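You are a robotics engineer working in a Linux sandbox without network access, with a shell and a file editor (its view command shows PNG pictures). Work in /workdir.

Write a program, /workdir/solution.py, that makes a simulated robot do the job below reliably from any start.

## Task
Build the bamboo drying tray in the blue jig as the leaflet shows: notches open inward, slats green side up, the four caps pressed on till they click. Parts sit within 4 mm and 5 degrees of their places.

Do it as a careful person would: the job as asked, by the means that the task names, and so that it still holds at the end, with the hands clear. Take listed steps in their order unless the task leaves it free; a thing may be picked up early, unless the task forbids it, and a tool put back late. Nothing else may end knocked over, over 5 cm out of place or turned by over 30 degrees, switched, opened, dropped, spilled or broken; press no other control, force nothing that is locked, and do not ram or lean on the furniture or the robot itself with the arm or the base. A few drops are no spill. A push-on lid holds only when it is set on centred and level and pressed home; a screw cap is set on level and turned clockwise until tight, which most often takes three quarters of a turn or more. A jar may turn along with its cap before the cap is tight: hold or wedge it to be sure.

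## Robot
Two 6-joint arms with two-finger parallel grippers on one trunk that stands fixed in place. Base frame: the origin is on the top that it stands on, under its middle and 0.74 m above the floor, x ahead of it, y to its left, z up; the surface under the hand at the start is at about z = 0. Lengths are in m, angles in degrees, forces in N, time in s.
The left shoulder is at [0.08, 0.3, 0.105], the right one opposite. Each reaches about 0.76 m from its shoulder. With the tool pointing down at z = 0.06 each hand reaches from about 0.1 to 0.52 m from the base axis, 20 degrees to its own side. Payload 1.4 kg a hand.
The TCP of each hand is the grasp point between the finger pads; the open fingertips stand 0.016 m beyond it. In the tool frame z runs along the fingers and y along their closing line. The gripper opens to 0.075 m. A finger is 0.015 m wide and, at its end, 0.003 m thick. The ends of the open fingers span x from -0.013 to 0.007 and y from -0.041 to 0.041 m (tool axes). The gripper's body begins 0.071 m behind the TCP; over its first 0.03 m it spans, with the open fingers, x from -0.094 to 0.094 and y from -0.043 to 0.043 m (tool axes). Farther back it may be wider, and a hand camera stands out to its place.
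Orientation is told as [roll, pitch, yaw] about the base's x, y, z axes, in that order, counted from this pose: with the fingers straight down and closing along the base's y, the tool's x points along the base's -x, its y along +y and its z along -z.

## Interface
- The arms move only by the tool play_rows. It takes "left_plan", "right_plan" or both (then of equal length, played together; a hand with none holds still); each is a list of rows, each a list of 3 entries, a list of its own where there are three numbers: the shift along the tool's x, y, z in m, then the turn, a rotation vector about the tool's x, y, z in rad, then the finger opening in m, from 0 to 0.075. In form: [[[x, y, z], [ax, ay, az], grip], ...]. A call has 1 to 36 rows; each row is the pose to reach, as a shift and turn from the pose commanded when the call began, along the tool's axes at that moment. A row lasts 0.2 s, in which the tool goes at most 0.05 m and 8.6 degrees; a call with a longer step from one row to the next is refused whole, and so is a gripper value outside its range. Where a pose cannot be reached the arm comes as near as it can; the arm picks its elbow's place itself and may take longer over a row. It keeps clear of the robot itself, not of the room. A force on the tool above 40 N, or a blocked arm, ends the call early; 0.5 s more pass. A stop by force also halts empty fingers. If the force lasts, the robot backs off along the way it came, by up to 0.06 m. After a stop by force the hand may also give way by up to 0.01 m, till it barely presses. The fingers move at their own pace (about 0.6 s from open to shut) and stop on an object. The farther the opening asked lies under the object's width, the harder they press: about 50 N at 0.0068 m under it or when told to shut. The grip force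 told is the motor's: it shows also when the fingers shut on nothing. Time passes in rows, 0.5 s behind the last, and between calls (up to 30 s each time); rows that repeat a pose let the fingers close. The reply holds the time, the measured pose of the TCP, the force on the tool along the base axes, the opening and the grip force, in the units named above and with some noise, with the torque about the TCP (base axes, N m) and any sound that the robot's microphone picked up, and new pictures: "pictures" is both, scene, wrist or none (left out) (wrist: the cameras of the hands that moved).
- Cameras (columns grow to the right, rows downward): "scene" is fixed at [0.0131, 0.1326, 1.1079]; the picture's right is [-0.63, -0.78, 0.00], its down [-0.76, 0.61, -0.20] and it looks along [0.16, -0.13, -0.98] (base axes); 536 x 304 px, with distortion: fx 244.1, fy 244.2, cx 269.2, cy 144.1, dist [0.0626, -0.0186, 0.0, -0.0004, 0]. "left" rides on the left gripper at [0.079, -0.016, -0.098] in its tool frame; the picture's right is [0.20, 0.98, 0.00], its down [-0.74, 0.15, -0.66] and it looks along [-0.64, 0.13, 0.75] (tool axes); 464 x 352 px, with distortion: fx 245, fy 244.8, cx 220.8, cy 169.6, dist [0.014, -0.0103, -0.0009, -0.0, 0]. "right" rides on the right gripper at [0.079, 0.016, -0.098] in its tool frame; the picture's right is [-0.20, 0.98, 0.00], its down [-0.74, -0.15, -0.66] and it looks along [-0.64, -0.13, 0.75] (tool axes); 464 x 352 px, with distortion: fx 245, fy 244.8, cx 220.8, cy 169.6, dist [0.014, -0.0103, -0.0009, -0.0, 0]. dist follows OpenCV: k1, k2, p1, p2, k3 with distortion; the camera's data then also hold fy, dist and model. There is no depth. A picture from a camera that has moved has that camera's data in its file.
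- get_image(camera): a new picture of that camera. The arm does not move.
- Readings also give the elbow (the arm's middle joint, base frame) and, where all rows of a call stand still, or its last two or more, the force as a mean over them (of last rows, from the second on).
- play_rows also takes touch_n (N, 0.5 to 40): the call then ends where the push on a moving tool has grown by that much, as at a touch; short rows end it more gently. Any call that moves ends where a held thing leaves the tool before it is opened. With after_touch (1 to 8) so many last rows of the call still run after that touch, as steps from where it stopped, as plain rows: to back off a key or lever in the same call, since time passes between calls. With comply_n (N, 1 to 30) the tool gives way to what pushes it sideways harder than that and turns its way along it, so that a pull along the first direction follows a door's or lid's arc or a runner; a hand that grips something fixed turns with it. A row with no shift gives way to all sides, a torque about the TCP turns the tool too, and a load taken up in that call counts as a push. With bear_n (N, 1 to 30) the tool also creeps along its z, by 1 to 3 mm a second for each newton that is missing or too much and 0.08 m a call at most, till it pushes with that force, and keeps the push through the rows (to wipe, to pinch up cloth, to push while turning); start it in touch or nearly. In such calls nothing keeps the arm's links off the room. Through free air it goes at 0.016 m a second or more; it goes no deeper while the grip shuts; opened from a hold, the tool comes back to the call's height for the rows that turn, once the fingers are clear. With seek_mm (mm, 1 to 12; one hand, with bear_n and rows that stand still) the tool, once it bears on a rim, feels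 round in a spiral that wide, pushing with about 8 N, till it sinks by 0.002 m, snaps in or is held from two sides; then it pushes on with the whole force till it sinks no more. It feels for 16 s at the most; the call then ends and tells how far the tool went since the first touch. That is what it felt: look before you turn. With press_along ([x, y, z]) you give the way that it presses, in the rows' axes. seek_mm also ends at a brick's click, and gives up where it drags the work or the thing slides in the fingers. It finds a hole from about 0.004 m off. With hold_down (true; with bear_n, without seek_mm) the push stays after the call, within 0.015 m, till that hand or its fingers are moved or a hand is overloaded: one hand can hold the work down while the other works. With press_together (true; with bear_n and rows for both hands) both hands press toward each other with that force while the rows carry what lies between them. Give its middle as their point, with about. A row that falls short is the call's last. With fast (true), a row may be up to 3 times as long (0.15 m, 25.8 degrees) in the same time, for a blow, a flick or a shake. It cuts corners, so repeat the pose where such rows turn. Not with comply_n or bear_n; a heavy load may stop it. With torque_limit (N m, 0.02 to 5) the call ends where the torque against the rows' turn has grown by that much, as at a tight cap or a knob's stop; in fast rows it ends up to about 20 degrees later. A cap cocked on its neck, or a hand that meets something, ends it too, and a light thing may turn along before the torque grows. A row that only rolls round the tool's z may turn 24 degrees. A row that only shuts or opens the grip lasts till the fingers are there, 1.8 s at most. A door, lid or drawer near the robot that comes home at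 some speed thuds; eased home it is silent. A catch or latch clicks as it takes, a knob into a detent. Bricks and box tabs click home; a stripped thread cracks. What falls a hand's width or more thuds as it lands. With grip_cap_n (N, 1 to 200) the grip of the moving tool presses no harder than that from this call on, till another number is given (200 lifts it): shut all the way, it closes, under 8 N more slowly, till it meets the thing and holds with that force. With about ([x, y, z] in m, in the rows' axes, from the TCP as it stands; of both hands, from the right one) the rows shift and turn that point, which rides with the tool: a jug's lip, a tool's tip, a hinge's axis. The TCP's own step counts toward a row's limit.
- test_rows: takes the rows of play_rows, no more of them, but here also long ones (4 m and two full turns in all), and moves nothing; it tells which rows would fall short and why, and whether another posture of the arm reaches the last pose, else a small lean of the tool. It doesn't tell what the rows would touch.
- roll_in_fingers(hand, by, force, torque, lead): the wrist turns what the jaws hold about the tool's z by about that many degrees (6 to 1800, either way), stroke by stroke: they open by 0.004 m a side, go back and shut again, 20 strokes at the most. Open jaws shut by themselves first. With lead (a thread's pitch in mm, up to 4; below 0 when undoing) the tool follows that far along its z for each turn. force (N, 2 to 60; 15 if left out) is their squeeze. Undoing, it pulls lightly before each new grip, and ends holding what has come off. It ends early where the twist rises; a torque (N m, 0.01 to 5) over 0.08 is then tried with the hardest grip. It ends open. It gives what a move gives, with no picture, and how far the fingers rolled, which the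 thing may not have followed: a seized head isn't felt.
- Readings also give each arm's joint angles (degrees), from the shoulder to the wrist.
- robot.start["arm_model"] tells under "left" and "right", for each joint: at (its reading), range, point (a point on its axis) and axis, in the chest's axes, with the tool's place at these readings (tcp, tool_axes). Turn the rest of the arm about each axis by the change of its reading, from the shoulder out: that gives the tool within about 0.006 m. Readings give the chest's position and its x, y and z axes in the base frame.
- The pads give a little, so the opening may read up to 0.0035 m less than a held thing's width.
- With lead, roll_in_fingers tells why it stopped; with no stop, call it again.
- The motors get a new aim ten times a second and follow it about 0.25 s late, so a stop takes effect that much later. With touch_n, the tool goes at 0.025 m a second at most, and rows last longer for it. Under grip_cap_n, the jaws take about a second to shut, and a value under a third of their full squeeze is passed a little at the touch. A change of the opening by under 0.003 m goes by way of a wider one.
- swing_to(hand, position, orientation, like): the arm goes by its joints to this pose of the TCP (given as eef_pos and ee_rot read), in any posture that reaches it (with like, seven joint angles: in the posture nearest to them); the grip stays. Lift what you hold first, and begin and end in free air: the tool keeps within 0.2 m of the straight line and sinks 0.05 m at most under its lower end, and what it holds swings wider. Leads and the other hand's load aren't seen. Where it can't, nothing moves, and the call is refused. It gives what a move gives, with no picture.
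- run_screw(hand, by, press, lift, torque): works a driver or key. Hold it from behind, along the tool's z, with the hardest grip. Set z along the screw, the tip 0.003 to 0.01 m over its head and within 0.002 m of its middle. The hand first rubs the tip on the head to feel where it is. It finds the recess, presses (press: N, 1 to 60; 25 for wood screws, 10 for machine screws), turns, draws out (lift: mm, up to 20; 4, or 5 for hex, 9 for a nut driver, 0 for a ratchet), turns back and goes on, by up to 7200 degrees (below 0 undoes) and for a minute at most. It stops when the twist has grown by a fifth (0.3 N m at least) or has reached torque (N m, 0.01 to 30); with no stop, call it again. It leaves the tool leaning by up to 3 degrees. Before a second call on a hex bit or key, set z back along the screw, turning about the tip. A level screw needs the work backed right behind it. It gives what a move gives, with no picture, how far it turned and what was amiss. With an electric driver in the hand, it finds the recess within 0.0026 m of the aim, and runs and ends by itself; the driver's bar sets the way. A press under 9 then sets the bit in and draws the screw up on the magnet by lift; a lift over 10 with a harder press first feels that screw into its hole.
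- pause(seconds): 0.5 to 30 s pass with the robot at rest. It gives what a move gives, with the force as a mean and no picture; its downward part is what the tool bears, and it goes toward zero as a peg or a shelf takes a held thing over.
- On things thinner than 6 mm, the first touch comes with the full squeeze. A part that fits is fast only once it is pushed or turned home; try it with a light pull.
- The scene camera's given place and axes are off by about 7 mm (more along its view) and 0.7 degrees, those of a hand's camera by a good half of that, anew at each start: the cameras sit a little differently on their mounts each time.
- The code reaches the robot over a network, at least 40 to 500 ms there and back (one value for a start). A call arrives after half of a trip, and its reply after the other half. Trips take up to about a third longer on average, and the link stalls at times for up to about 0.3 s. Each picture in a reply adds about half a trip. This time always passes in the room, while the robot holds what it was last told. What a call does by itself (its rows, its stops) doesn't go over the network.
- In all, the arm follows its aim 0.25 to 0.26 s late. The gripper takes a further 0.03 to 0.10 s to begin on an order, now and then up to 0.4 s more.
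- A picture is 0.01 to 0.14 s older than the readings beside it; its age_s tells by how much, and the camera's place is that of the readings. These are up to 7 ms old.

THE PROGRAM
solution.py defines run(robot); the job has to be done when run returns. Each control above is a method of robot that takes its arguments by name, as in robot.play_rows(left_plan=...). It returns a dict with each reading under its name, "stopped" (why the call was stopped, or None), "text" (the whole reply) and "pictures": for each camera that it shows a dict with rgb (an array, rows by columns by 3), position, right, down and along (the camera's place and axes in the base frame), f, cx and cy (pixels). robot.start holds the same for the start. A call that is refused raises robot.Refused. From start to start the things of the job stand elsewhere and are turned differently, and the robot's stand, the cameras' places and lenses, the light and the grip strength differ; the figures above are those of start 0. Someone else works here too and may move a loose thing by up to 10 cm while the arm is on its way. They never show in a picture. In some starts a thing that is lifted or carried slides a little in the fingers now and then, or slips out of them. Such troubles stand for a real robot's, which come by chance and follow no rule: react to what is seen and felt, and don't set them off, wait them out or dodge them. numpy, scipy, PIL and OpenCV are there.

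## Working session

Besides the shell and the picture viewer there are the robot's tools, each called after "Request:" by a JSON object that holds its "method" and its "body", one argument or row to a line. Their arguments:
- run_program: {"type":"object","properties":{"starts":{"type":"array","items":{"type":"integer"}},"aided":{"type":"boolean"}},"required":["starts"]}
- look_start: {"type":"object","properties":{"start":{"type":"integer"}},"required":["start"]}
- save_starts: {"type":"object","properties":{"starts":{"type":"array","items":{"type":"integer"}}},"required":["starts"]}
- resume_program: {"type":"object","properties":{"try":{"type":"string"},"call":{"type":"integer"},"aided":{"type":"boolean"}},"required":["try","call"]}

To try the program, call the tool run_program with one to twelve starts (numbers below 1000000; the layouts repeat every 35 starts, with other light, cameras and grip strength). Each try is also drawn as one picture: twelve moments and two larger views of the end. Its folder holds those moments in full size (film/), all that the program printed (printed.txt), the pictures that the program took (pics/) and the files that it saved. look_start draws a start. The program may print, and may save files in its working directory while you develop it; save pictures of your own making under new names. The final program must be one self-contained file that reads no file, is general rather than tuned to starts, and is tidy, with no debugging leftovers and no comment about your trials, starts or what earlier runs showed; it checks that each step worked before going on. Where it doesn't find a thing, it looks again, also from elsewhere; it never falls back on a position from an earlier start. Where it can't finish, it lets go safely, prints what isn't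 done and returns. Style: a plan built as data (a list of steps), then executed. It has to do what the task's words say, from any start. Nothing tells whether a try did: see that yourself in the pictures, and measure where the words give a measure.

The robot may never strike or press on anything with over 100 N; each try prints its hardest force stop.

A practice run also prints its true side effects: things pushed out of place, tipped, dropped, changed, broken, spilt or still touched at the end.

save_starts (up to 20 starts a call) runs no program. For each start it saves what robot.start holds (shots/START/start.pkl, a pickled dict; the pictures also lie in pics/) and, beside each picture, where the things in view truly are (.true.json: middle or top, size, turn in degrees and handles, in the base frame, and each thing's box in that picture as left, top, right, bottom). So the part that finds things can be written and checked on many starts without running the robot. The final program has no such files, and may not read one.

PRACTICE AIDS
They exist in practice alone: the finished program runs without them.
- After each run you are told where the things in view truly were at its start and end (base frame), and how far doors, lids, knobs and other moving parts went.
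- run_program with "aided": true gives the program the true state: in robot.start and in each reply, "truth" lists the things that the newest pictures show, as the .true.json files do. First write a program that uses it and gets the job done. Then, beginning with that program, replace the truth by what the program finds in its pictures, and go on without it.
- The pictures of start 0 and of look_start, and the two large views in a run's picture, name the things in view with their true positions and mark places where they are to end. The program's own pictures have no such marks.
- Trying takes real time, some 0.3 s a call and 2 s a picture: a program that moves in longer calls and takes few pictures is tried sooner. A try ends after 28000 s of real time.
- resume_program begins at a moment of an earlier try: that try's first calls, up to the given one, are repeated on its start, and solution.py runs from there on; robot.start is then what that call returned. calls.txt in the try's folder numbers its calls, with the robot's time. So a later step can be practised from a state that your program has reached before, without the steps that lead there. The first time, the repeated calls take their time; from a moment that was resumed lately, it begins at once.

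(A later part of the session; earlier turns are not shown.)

```bash
cd /workdir; ls; ls src dev tmp | head -100; wc -l src/*.py; cat tmp/o1.txt | tail -20
```

```text
dev
pics
runs
shots
solution.py
src
start0
tmp
dev:
__pycache__
aik.py
at.py
cal1.py
cal2.py
cal3.py
cal4.py
cal5.py
cal6.py
cal7.py
core.py
exp1.py
fake.py
finger.pkl
fr.py
fr2.py
h1.py
h2.py
h3.py
h4.py
harness.py
kin.py
make.py
mont.py
ov0.py
p1.py
pics.py
plot.py
q1.py
q10.py
q2.py
q3.py
q4.py
q5.py
q6.py
q7.py
q8.py
q9.py
raw.py
rect.py
rect2.py
replay.py
rm.py
s1.py
s2.py
s3.py
shapes.py
show.py
t1.py
t2.py
t3.py
t4.py
t5.py
v1.py
v2.py
v3.py
v4.py
vis.py
wrap.py
xcap.py
xcap_body.py

src:
a_geometry.py
b_shapes.py
c_picture.py
d_belief.py
e_chart.py
f_room.py
g_hand.py
h_eyes.py
i_job.py

tmp:
a.png
a015.png
a016.png
b.png
ch_012_start11.png
ch_012_start2.png
ch_012_start20.png
ch_012_start7.png
col_012_start11.pkl
col_012_start2.pkl
col_012_start20.pkl
col_012_start7.pkl
edit1.py
f0.txt
f1.txt
f2.txt
f22.txt
final.py
lay0.pkl
lay0.png
lay1.pkl
lay1.png
lay10.pkl
lay11.pkl
lay12.pkl
   142 src/a_geometry.py
   151 src/b_shapes.py
   212 src/c_picture.py
   236 src/d_belief.py
   136 src/e_chart.py
   326 src/f_room.py
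   156 src/g_hand.py
   299 src/h_eyes.py
   446 src/i_job.py
  2104 total
15 [0.34 0.01] fit 0.0 t10 | hold -1.8 y0.090 t20 q[-32  22  89  53  13 -40] || fit 0.0 t10 | hold -1.7 y0.090 t20 q[-48  -1 116  53  17 -56]
16 [ 0.31 -0.08] fit 0.0 t10 | hold -1.8 y0.090 t20 q[-44  32  74  61  16 -52] || fit 0.5 t10 | hold -1.6 y0.095 t36 q[-51  -2 122  30 -22  33]
17 [ 0.29 -0.17] fit 0.0 t10 | hold -1.8 y0.093 t20 q[-50  43  56  65 -13  38] || fit 1.2 t10 | hold -1.6 y0.095 t36 q[-67   9 111  23  -2   3]
18 [ 0.35 -0.02] fit 0.0 t10 | hold -1.8 y0.090 t20 q[-34  28  80  56  14 -42] || fit 0.0 t10 | hold -1.7 y0.090 t20 q[-49   6 110  54  17 -58]
19 [ 0.31 -0.13] fit 0.0 t10 | hold -1.8 y0.093 t20 q[-45  39  64  63 -14  43] || fit 0.8 t10 | hold -1.6 y0.095 t36 q[-57   6 114  28 -19  28]
20 [ 0.35 -0.19] fit 0.0 t10 | hold -1.8 y0.094 t28 q[-46  46  53  55 -11  21] || fit 0.3 t10 | hold -1.7 y0.094 t28 q[-61  23  89  39  -4   8]
21 [ 0.33 -0.01] fit 0.0 t10 | hold -1.8 y0.090 t20 q[-34  22  89  54  14 -42] || fit 0.0 t10 | hold -1.7 y0.090 t20 q[-51   0 115  54  17 -59]
22 [ 0.33 -0.01] fit 0.0 t10 | hold -1.8 y0.090 t20 q[-35  23  87  54  14 -43] || fit 0.0 t10 | hold -1.7 y0.090 t20 q[-51   2 114  54  17 -60]
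23 [ 0.27 -0.05] fit 0.0 t10 | hold -1.8 y0.090 t20 q[-44  19  93  55  16 -52] || fit 0.7 t10 | hold -1.5 y0.096 t42 q[-50 -18 138  25 -25  32]
24 [ 0.33 -0.1 ] fit 0.1 t10 | hold -1.8 y0.090 t20 q[-44  37  67  64  16 -52] || fit 0.6 t10 | hold -1.7 y0.090 t20 q[-61  17  95  60  19 -69]
25 [ 0.33 -0.1 ] fit 0.1 t10 | hold -1.8 y0.090 t20 q[-44  38  65  65  16 -52] || fit 0.4 t10 | hold -1.7 y0.090 t20 q[-60  18  95  60  19 -68]
26 [ 0.28 -0.04] fit 0.0 t10 | hold -1.8 y0.090 t20 q[-42  19  94  55  16 -51] || fit 0.6 t10 | hold -1.5 y0.096 t42 q[-48 -19 138  26 -27  34]
27 [ 0.33 -0.  ] fit 0.0 t10 | hold -1.8 y0.090 t20 q[-33  22  89  53  13 -41] || fit 0.0 t10 | hold -1.7 y0.090 t20 q[-50   0 116  53  17 -58]
28 [ 0.34 -0.01] fit 0.0 t10 | hold -1.8 y0.090 t20 q[-34  25  85  55  14 -42] || fit 0.0 t10 | hold -1.7 y0.090 t20 q[-50   3 113  54  17 -59]
29 [ 0.34 -0.  ] fit 0.0 t10 | hold -1.8 y0.090 t20 q[-33  24  86  54  13 -41] || fit 0.0 t10 | hold -1.7 y0.090 t20 q[-49   2 114  53  17 -57]
30 [ 0.31 -0.05] fit 0.0 t10 | hold -1.8 y0.090 t20 q[-40  25  85  57  15 -48] || fit 0.3 t10 | hold -1.6 y0.095 t36 q[-46  -8 127  32 -24  38]
31 [ 0.32 -0.22] fit 0.1 t10 | hold -1.8 y0.094 t28 q[-50  48  49  55  -9  18] || fit 0.5 t10 | hold -1.5 y0.096 t42 q[-61  18 102  21 -19  23]
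32 [ 0.32 -0.11] fit 0.1 t10 | hold -1.8 y0.093 t20 q[-42  38  65  63 -15  46] || fit 0.5 t10 | hold -1.8 y0.090 t20 q[-61  17  96  54  15 -50]
33 [ 0.33 -0.02] fit 0.0 t10 | hold -1.8 y0.090 t20 q[-36  23  88  55  14 -44] || fit 0.0 t10 | hold -1.7 y0.090 t20 q[-52   2 114  54  18 -61]
34 [ 0.33 -0.09] fit 0.0 t10 | hold -1.8 y0.090 t20 q[-43  35  69  63  16 -51] || fit 0.4 t10 | hold -1.8 y0.093 t20 q[-55  11 103  48 -11  33]
```

```bash
cd /workdir; cat src/i_job.py
```

```text
# ---------------------------------------------------------------- the job

@dataclass(frozen=True)
class Step:
    action: str
    kind: str
    x: float = 0.0
    y: float = 0.0

    def __str__(self):
        place = f" at x = {self.x:+.3f}, y = {self.y:+.3f} of the jig" if self.action == "fit" else "s"
        return f"{self.action} the {self.kind}{place}"


def make_plan():
    """The leaflet's steps in their order; each layer is checked before the next goes on."""
    sides = (1, -1)
    return [Step("find", "part"),
            *(Step("fit", "batten", 0, s * PIN_Y) for s in sides), Step("check", "batten"),
            *(Step("fit", "rail", s * PIN_X, 0) for s in sides), Step("check", "rail"),
            *(Step("fit", "slat", 0, k * PITCH) for k in range(-4, 5)), Step("check", "slat"),
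            *(Step("fit", "strip", s * PIN_X, 0) for s in sides), Step("check", "strip"),
            *(Step("fit", "cap", s * PIN_X, -t * PIN_Y) for t in sides for s in sides)]


TRIES = 26
# For each kind: the height of its underside in place, and how far above that it meets what guides it.
LEVEL = {"batten": 0.012, "rail": 0.026, "slat": 0.0362, "strip": 0.046, "cap": 0.0552}
ENTRY = {"batten": 0.0062, "rail": 0.041, "slat": 0.0081, "strip": 0.021, "cap": 0.0118}
# The stages of a part's way in, each a list of poses in mm: the shift toward its far end, and the heights of its far
# and near ends.  It is lined up at the first.  A slat's far end goes in first and is pushed against the rail's wall.
WAY_IN = {"batten": [[(0, 9, 9)], [(0, -2.5, -2.5)]],
          "rail": [[(0, 44, 44)], [(0, 32, 32)], [(0, 16, 16)], [(0, -2.5, -2.5)]],
          "slat": [[(-3, 11, 20)], [(-3, 3, 12), (3, 3, 12), (3, -1, -1), (0, -2, -2), (0, -0.3, -0.3)]],
          "strip": [[(0, 24, 24)], [(0, 12, 12)], [(0, -2.5, -2.5)]],
          "cap": [[(0, 15, 15)], [(0, 0.5, 0.5)]]}
IN_HAND = spread(np.array([1.0, 0.3, 0.7]) * MM, np.array([0.4, 0.7, 0.4]) * DEG)
CREEP = spread(np.array([0.3, 0.05, 0.2]) * MM, np.array([0.05, 0.2, 0.05]) * DEG)
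SLIDE = spread(np.array([5, 0.3, 3]) * MM, np.array([0.4, 4, 0.4]) * DEG)


def sloped(T, form, shift, ahead, behind):
    """The pose shifted along its x, with its two ends raised by these heights."""
    return T @ pose((shift, 0, (ahead + behind) / 2), turn((0, (behind - ahead) / form.length, 0)))


def clamped(T, form):
    """A part's pose in the tool's frame once the jaws have squared and centred it."""
    across = T[1, :3] * [form.round, 1, 0]
    across = T[:3, :3] @ across / np.linalg.norm(across)
    T = about(PAD, np.cross(across, [0, 1, 0]) / np.sinc(np.arccos(min(across[1], 1)) / np.pi)) @ T
    return pose((0, -T[1, 3], 0)) @ T


class Job:
    def __init__(self, robot):
        self.robot, self.eyes = robot, Eyes(robot)
        self.belief, self.hands = self.eyes.belief, self.eyes.hands
        self.step, self.in_work, self.begun, self.unclicked, self.jig_shots = None, None, [], [], []

    # ---- places

    def placed(self, kind):
        return [part for part in self.belief.parts if part.kind == kind and part.slot]

    def goals(self, step=None):
        """The poses that will do for a step's part, from where the parts under it truly lie."""
        step = step or self.step
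        if step.kind == "batten":
            a, b = np.array([[-PIN_X, step.y], [PIN_X, step.y]])
        elif step.kind == "slat":
            a, b = (apply(rail.pose, [[np.sign(rail.slot.x) * step.y, 0, 0]])[0, :2] for rail in self.placed("rail"))
        else:
            pins = np.vstack([apply(batten.pose, [[-PIN_X, 0, 0], [PIN_X, 0, 0]])[:, :2] for batten in self.placed("batten")])
            ys = (step.y, step.y) if step.kind == "cap" else (-np.sign(step.x) * PIN_Y, np.sign(step.x) * PIN_Y)
            a, b = (pins[np.linalg.norm(pins - [step.x, y], axis=1).argmin()] for y in ys)
        return flat(*(a + b) / 2, np.arctan2(*(b - a)[::-1]), LEVEL[step.kind]) @ UPRIGHT[step.kind].likes

    def nearest_goal(self, T, step=None):
        goals = self.goals(step)
        return goals[np.argmax(goals[:, :2, 0] @ T[:2, 0])]

    def seated(self, form, T, step=None):
        """Whether a part in this pose is in the step's place."""
        miss = np.abs(apply(T, form.ends) - apply(self.nearest_goal(T, step), form.ends))
        return not form.tipped and (miss < np.array([3.5 if form.kind == "batten" else 2.5, 2.5, 3]) * MM).all()

    def planner(self, part):
        return Planner(self.belief, self.eyes.foreign, self.eyes.bare, part)

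    def loose_strip(self):
        """The strip under the step's cap, if no cap holds it yet: pressed at one end, it would seesaw."""
        if self.step.kind == "cap" and all(cap.slot.x != self.step.x for cap in self.placed("cap")):
            return next(strip for strip in self.placed("strip") if strip.slot.x == self.step.x)
        return None

    def choose(self, loose):
        """The cheapest move that brings one of these parts to the step's place, or nearer to it."""
        goals, side = self.goals(), "right" if self.loose_strip() else None
        for part in loose:
            if part.form is UPRIGHT["cap"] and (np.abs(part.miss(goals[0])) < 5 * MM).all():
                planner = self.planner(part)
                return planner.move("press", planner.barred(side) + planner.grasps.fitting)
        first = [part for part in loose if part is self.in_work or part.pose[2, 3] > 5 * MM]
        planners = sorted(map(self.planner, first or loose), key=lambda planner: (planner.starts[0] + planner.barred(side) / 200).min())[:2]
        if planners[0].starts[0].min() > DRAG_COST and planners[0].drag().cost < DRAG_COST:
            return planners[0].drag()
        return min((planner.move_to(goals, side) for planner in planners), key=lambda move: move.cost)

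    def lost(self, part, reason, step=None):
        """Gives up what was known of a part's place and notes where to look for it.  Returns the trouble to raise."""
        form, upright, goal = part.form, UPRIGHT[part.kind], self.goals(step)[0]
        self.eyes.hints.append((form, Room(self.belief, without=part).resting(form, part.pose)))
        if np.linalg.norm((part.pose - goal)[:2, 3]) < 0.03:
            heights = np.linspace(0, ENTRY[part.kind], 2 + int(ENTRY[part.kind] / 0.02))
            self.eyes.hints += [(upright, sloped(goal, upright, 0, a, b)) for a, b in product(heights, heights)
                                if a == b or not upright.round]
        part.forget()
        return Trouble(f"the {part.kind} {reason}")

    # ---- handling

    def approach(self, move):
        """Brings the hand close over the part, and makes sure on the way that the part is still there."""
        hand, part, planned = self.eyes.use(move.side), move.part, move.part.pose
        for close in (False, True):
            hand.grip = move.opening if close else max(move.opening, 0.05)
            if close:
                hand.settle(raised(part.pose @ move.tool, part.form.height + 2 * MM), picture=True)
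            else:
                hand.travel(raised(planned @ move.tool, 0.04), picture=True)
            if not self.eyes.spot(hand, part, MM if close else 1.5 * MM):
                self.eyes.ghosts.append((part.form, planned))
                raise self.lost(part, "is not where it was")
            if close:
                self.eyes.tell_ends(hand, part)
            if np.abs(part.miss(planned)).max() > 5 * MM:
                raise Trouble(f"the {part.kind} lies otherwise than it did")
        cover(self.eyes.bare, apply(part.pose, part.form.corners(0.014)), 1)
        return hand

    def drag(self, hand, move):
        part = move.part
        for T, pace in ((part.pose, 0.004), (move.target, 0.002)):
            hand.glide(raised(T @ move.tool, -0.012), pace=pace)
            log("  drag", np.round(step_to(T @ move.tool, hand.tool) * np.repeat([1 / MM, 1 / DEG], 3), 1))
        hand.glide(raised(hand.tool, 0.03))
        part.failed.clear()
        self.eyes.hints.append((part.form, move.target))
        self.lost(part, "has been dragged")

    def grasp(self, hand, form):
        """Shuts the jaws; tells whether they have something of this form's width."""
        hand.set_grip(0)
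        log("  width", hand.arm.opening)
        return form.width - 3.7 * MM < hand.arm.opening < form.width + 2 * MM

    def take(self, hand, move):
        part = self.in_work = move.part
        tool = part.pose @ move.tool
        part.failed.append(tool)
        hand.settle(tool, pace=0.002, shake=0.55)
        log("  at grasp", np.round(step_to(tool, hand.tool) * np.repeat([1 / MM, 1 / DEG], 3), 1))
        if hand.tool[2, 3] - tool[2, 3] > 2 * MM:
            hand.settle(raised(tool, tool[2, 3] - hand.tool[2, 3]), shake=0.55)
            log("  at grasp again", np.round(step_to(tool, hand.tool) * np.repeat([1 / MM, 1 / DEG], 3), 1))
        if hand.tool[2, 3] - tool[2, 3] > 4.5 * MM or not self.grasp(hand, part.form):
            self.release(hand)
            raise self.lost(part, "did not come between the fingers")
        part.put(clamped(inverse(hand.tool) @ part.pose, part.form), IN_HAND, hand.arm)
        part.firm, part.as_taken = True, self.eyes.picture(hand) if part.kind == "cap" else None
        if move.way != "press":
            hand.glide(raised(hand.tool, 0.025), picture=True, pace=0.004)
            self.watch(hand, insist=True)
        part.failed.pop()

    def feel(self, hand):
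        if hand.arm.opening < hand.load.form.width - 5 * MM:
            raise self.lost(hand.load, "has slipped out of the fingers")

    def watch(self, hand, insist=False):
        """Measures how the part sits in the hand.  Once it has slid it must be taken anew before it is fitted."""
        self.feel(hand)
        part, before = hand.load, hand.load.own_pose()
        slid = [(pose((0, 0, 3 * MM)) @ pivot(angle) @ before, SLIDE, 0.1) for angle in (0, -8, 8, -16, 16, -25, 25)]
        if not part.as_taken:
            part.firm &= self.eyes.look(hand, part, [(before, CREEP, 0)] + slid)
        elif self.eyes.has_shifted(hand, part):
            self.eyes.look(hand, part, slid[:3])
            part.firm, part.as_taken = False, self.eyes.picture(hand)
        else:
            self.eyes.look(hand, part, [(before, CREEP, 0)], enough=0)
        change = part.own_pose() @ inverse(before)
        log("   in hand", np.round(step_to(pose(PAD), change @ pose(PAD)) * np.repeat([1 / MM, 1 / DEG], 3), 1))
        part.firm &= np.linalg.norm(apply(change, [PAD]) - PAD) < 3 * MM and change[2, 2] > np.cos(6 * DEG)
        if insist and not part.firm:
            raise Trouble(f"the {part.kind} does not sit in the fingers as it was taken")

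    def lower(self, hand, *poses):
        """Shakes the load down through these poses."""
        hand.settle(*(T @ inverse(hand.load.own_pose()) for T in poses), picture=True, pace=0.0015, shake=0.55)
        self.watch(hand)

    def release(self, hand):
        part = hand.load
        if part:
            part.put(part.pose, part.form.lying(MM))
        hand.set_grip(max(hand.grip, hand.arm.opening + 8 * MM))
        hand.settle(raised(hand.tool, 0.025), picture=bool(part), pace=0.004, shake=0)
        for other in self.belief.parts[1:]:
            other.loosen(other.form.lying((0.5 if other.slot else 0.2) * MM))

    def lay_down(self, hand, T, lean=0):
        """Lets the load go in this pose, unless something holds it up."""
        part = hand.load
        leaning = inverse(part.own_pose()) @ pivot(lean) @ part.own_pose()
        hand.travel(raised(T, 0.015) @ leaning @ inverse(part.own_pose()), picture=True)
        self.watch(hand)
        self.lower(hand, raised(T, -2.5 * MM) @ leaning)
        log("  laid", np.round(part.miss(T) / MM, 1).tolist())
        if part.miss(T)[:, 2].max() > (7 + 4 * part.held_up) * MM:
            part.held_up += 1
            cover(self.eyes.bare, apply(T, part.form.corners(0.01)), 0)
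            raise Trouble(f"something is in the way of the {part.kind}")
        part.held_up = 0
        self.release(hand)
        part.put(Room(self.belief, without=part).resting(part.form, part.pose), part.form.lying(MM))
        if T[2, 2] < 0.9 or not self.eyes.spot(hand, part, MM):
            raise self.lost(part, "has to be looked for where it was laid down")

    def put_aside(self, hand):
        self.eyes.use(hand.side).set_grip(0)
        self.feel(hand)
        self.lay_down(hand, *self.planner(hand.load).aside(self.goals()))

    def hand_over(self, giver):
        """Passes a tipped part to the other hand, which then holds it upright."""
        part, upright = giver.load, UPRIGHT[giver.load.kind]
        taker = spare = next(hand for hand in self.hands.values() if hand is not giver)
        cost, meeting, tool = self.planner(part).meeting(giver.arm, part.own_pose())
        log("  meeting", cost, meeting.round(2).tolist(), tool.round(2).tolist())
        if cost >= NEVER:
            raise Trouble(f"the hands cannot meet at the {part.kind}")
        giver.travel(meeting, picture=True)
        self.watch(giver, insist=True)
        taker.grip = upright.width + 0.03
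        taker.travel(part.pose @ part.form.upright @ tool @ pose((0, 0, -0.07)), picture=True)
        try:
            for back in (0.04, 0.02, 0):
                self.eyes.look(taker, part, [(part.own_pose(), IN_HAND, 0)])
                taker.settle(part.pose @ part.form.upright @ tool @ pose((0, 0, -back)), picture=back > 0)
            if not self.grasp(taker, upright):
                raise Trouble(f"the other hand did not get the {part.kind}")
            part.put(clamped(inverse(taker.tool) @ part.pose @ part.form.upright, upright), 6 * IN_HAND, taker.arm, upright)
            spare = giver
        finally:
            spare.withdraw()

    def line_up(self, hand, aim):
        """Brings the load to the pose that aim gives, as that is measured on the way."""
        part = hand.load
        for turn_ in range(5):
            hand.settle(aim() @ inverse(part.own_pose()), picture=turn_ == 0)
            if turn_ == 0:
                self.watch(hand, insist=True)
            log("  miss", np.round(part.miss(aim()) / MM, 1).tolist())
            if np.abs(part.miss(aim())[:, :2]).max() < ((1.2 if part.kind == "slat" else 0.6) + 0.15 * turn_) * MM:
                break

    def insert(self, hand, near):
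        """Lines the load up with its place and lets it down, again and again if need be.  True once it is in."""
        part, (hover, *stages) = hand.load, WAY_IN[hand.load.kind]
        far_is_ahead = part.own_pose()[0, 0] < 0

        def at(row):
            shift, far, close = np.array(row) * [1 + attempt / 3, 1, 1] * MM
            return sloped(self.nearest_goal(near), part.form, *((shift, far, close) if far_is_ahead else (-shift, close, far)))

        def passes(stage):
            self.lower(hand, *map(at, stage))
            log("  down", stage[-1][1], np.round(part.miss(self.nearest_goal(near)) / MM, 1).tolist())
            return hand.clicked or part.miss(at(stage[-1]))[:, 2].max() < 5.8 * MM

        attempt = 0
        hand.travel(raised(at(hover[0]), 0.012) @ inverse(part.own_pose()), picture=True)
        self.watch(hand, insist=True)
        self.steady_strip(hand)
        for attempt in range(4):
            self.line_up(hand, lambda: at(hover[0]))
            if all(map(passes, stages)):
                return True
        return False

    def steady_strip(self, hand):
        """While this hand is over its pin, sets the other's fingertips on the strip if that is still loose."""
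        strip = self.loose_strip()
        move = strip and self.planner(strip).steady("left", hand.tool)
        log("  steady", move and (round(move.cost, 1), (strip.pose @ move.tool)[:3, 3].round(3), round(np.degrees(np.arccos(-move.tool[2, 2])))))
        if move and move.cost < NEVER:
            helper = self.hands[move.side]
            helper.grip = 0.0
            helper.travel(raised(strip.pose @ move.tool, 0.025), picture=True)
            self.eyes.look(helper, strip, [(strip.pose, strip.form.lying(0), 0)])
            helper.settle(raised(strip.pose @ move.tool, -3 * MM), pace=0.003, shake=0.55)

    def press(self, hand, part):
        """Presses a cap down till it clicks, easing off between the tries; then lets go."""
        for force in (7, 12, 9, 16, 22):
            if not hand.clicked:
                self.lower(hand, raised(self.nearest_goal(part.pose), 3 * MM))
            if not hand.clicked:
                hand.play([hand.aim] * 14, bear_n=force, press_along=(-hand.tool[2, :3]).tolist())
                log("  bear", force, np.round(part.miss(self.goals()[0])[0] / MM, 1), "lean", np.round(part.pose[:2, 2] / DEG, 1), np.round(hand.tool[:3, 3] / MM, 1), hand.clicked)
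        self.release(hand)
        if not hand.clicked:
            self.unclicked.append(self.step)
            if self.unclicked.count(self.step) < 3:
                raise Trouble("the cap did not click")
            print("Not done: no click was heard at the step to", self.step)
        part.put(self.goals()[0], part.form.lying(MM))
        part.slot = self.step

    def confirm(self, hand, part):
        """Whether the part is in its place: at that height it must fit there both from above and from its side."""
        def fits():
            T = self.nearest_goal(part.pose)
            T = levelled(part.pose, T[2, 3]) if np.abs(part.miss(T)[:, :2]).max() < 2.5 * MM else T
            part.put(T, part.form.lying(1.5 * MM))
            seen = self.eyes.look(hand, part, [(T, part.form.lying(0), 0)], enough=0.55)
            log("  result", seen, np.round(part.miss(self.nearest_goal(T)) / MM, 1).tolist())
            return seen and self.seated(part.form, part.pose)

        return fits() and any(self.eyes.shoot(*view) and fits() for view in self.eyes.side_views(hand, part))

    def make(self, move):
        hand, part = self.approach(move), move.part
        if move.way == "drag":
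            return self.drag(hand, move)
        if move.way == "press":
            self.steady_strip(hand)
        self.take(hand, move)
        hand.clicked = False
        if move.way == "press":
            return self.press(hand, part)
        if move.way == "hand over":
            return self.hand_over(hand)
        if move.way != "fit":
            return self.lay_down(hand, move.target)
        if not self.insert(hand, move.target):
            self.put_aside(hand)
            raise self.lost(part, "does not go in")
        if part.kind == "cap":
            return self.press(hand, part)
        self.release(hand)
        if not self.confirm(hand, part):
            raise self.lost(part, "is not seen in its place")
        return None

    # ---- the steps: each tells whether it is done, and else gets nearer to that

    def find(self, step):
        eyes = self.eyes
        eyes.calibrate()
        self.begun.append(step)
        if not self.jig_shots:
            self.jig_shots = eyes.find_jig(eyes.scene_chart() if self.begun.count(step) % 2 else eyes.hand_chart())
        chart = eyes.survey(shots=self.jig_shots, untouched=True)
        eyes.foreign[:] = np.where(chart.sharp > 0.2, np.minimum(chart.foreign(), grown(eyes.foreign, 0.03)), eyes.foreign)
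        if any(self.belief.missing(kind) for kind in COUNT):
            eyes.survey(untouched=True)
        return True

    def fit(self, step):
        self.step = step
        self.begun.append(step)
        loose = [part for part in self.belief.parts if part.kind == step.kind and not part.slot]
        for part in loose:
            if step.kind != "cap" and self.seated(part.form, part.pose):
                part.put(levelled(part.pose, LEVEL[step.kind]), part.form.lying(0.7 * MM))
                part.slot = step
        if any(part.slot == step for part in self.belief.parts):
            return True
        if not loose:
            self.eyes.survey()
            return False
        move = self.choose(loose)
        log(f"{step}: {move.way} {move.side} cost {move.cost:.1f} form {FORMS[step.kind].index(move.part.form)} tilt {np.degrees(np.arccos(-move.tool[2, 2])):.0f} at {move.tool[0, 3]:.3f} opening {move.opening:.3f} from {move.part.pose[:3, 3].round(3)}")
        if move.cost >= NEVER:
            raise self.lost(move.part, "cannot be taken where it is seen")
        self.make(move)
        return False

    def check(self, step):
        if step not in self.begun:
            parts = self.placed(step.kind)
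            shots = self.eyes.tour(np.vstack([apply(part.pose, part.form.ends) for part in parts]), 3, 0.7)
            for part in parts:
                rating, T = self.eyes.trial(part, part.form, part.pose, shots)
                log("  check", round(rating, 2), np.round((apply(T, part.form.ends) - apply(self.nearest_goal(T, part.slot), part.form.ends)) / MM, 1).tolist())
                if rating < SEEN or not self.seated(part.form, T, part.slot):
                    self.lost(part, "is no longer in its place", part.slot)
            self.begun.append(step)
            return False
        return all(self.fit(slot) for slot in dict.fromkeys(self.begun) if (slot.action, slot.kind) == ("fit", step.kind))

    def free_hands(self):
        for hand in self.hands.values():
            if hand.load:
                self.put_aside(hand)
            elif hand.grip == 0 and hand.arm.opening > 4 * MM:
                self.release(hand)

    def carry_out(self, step):
        """Works at a step till it is seen to be done, clearing up after each mishap."""
        for _ in range(TRIES):
            try:
                self.free_hands()
                self.eyes.search()
                if getattr(self, step.action)(step):
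                    return True
            except (Trouble, self.robot.Refused) as trouble:
                print(f"While trying to {step}: {trouble}")
        return False

    def leave(self):
        """Lays down whatever is held and takes the hands clear."""
        for _ in range(6):
            with suppress(Trouble, self.robot.Refused):
                self.free_hands()
                for hand in self.hands.values():
                    hand.park()
                return

    def run(self, plan):
        undone = list(dropwhile(self.carry_out, plan))
        self.leave()
        for step in undone:
            print("Not done:", step)


def log(*words, quiet=False):
    quiet or print(*words)


def run(robot):
    Job(robot).run(make_plan())
```

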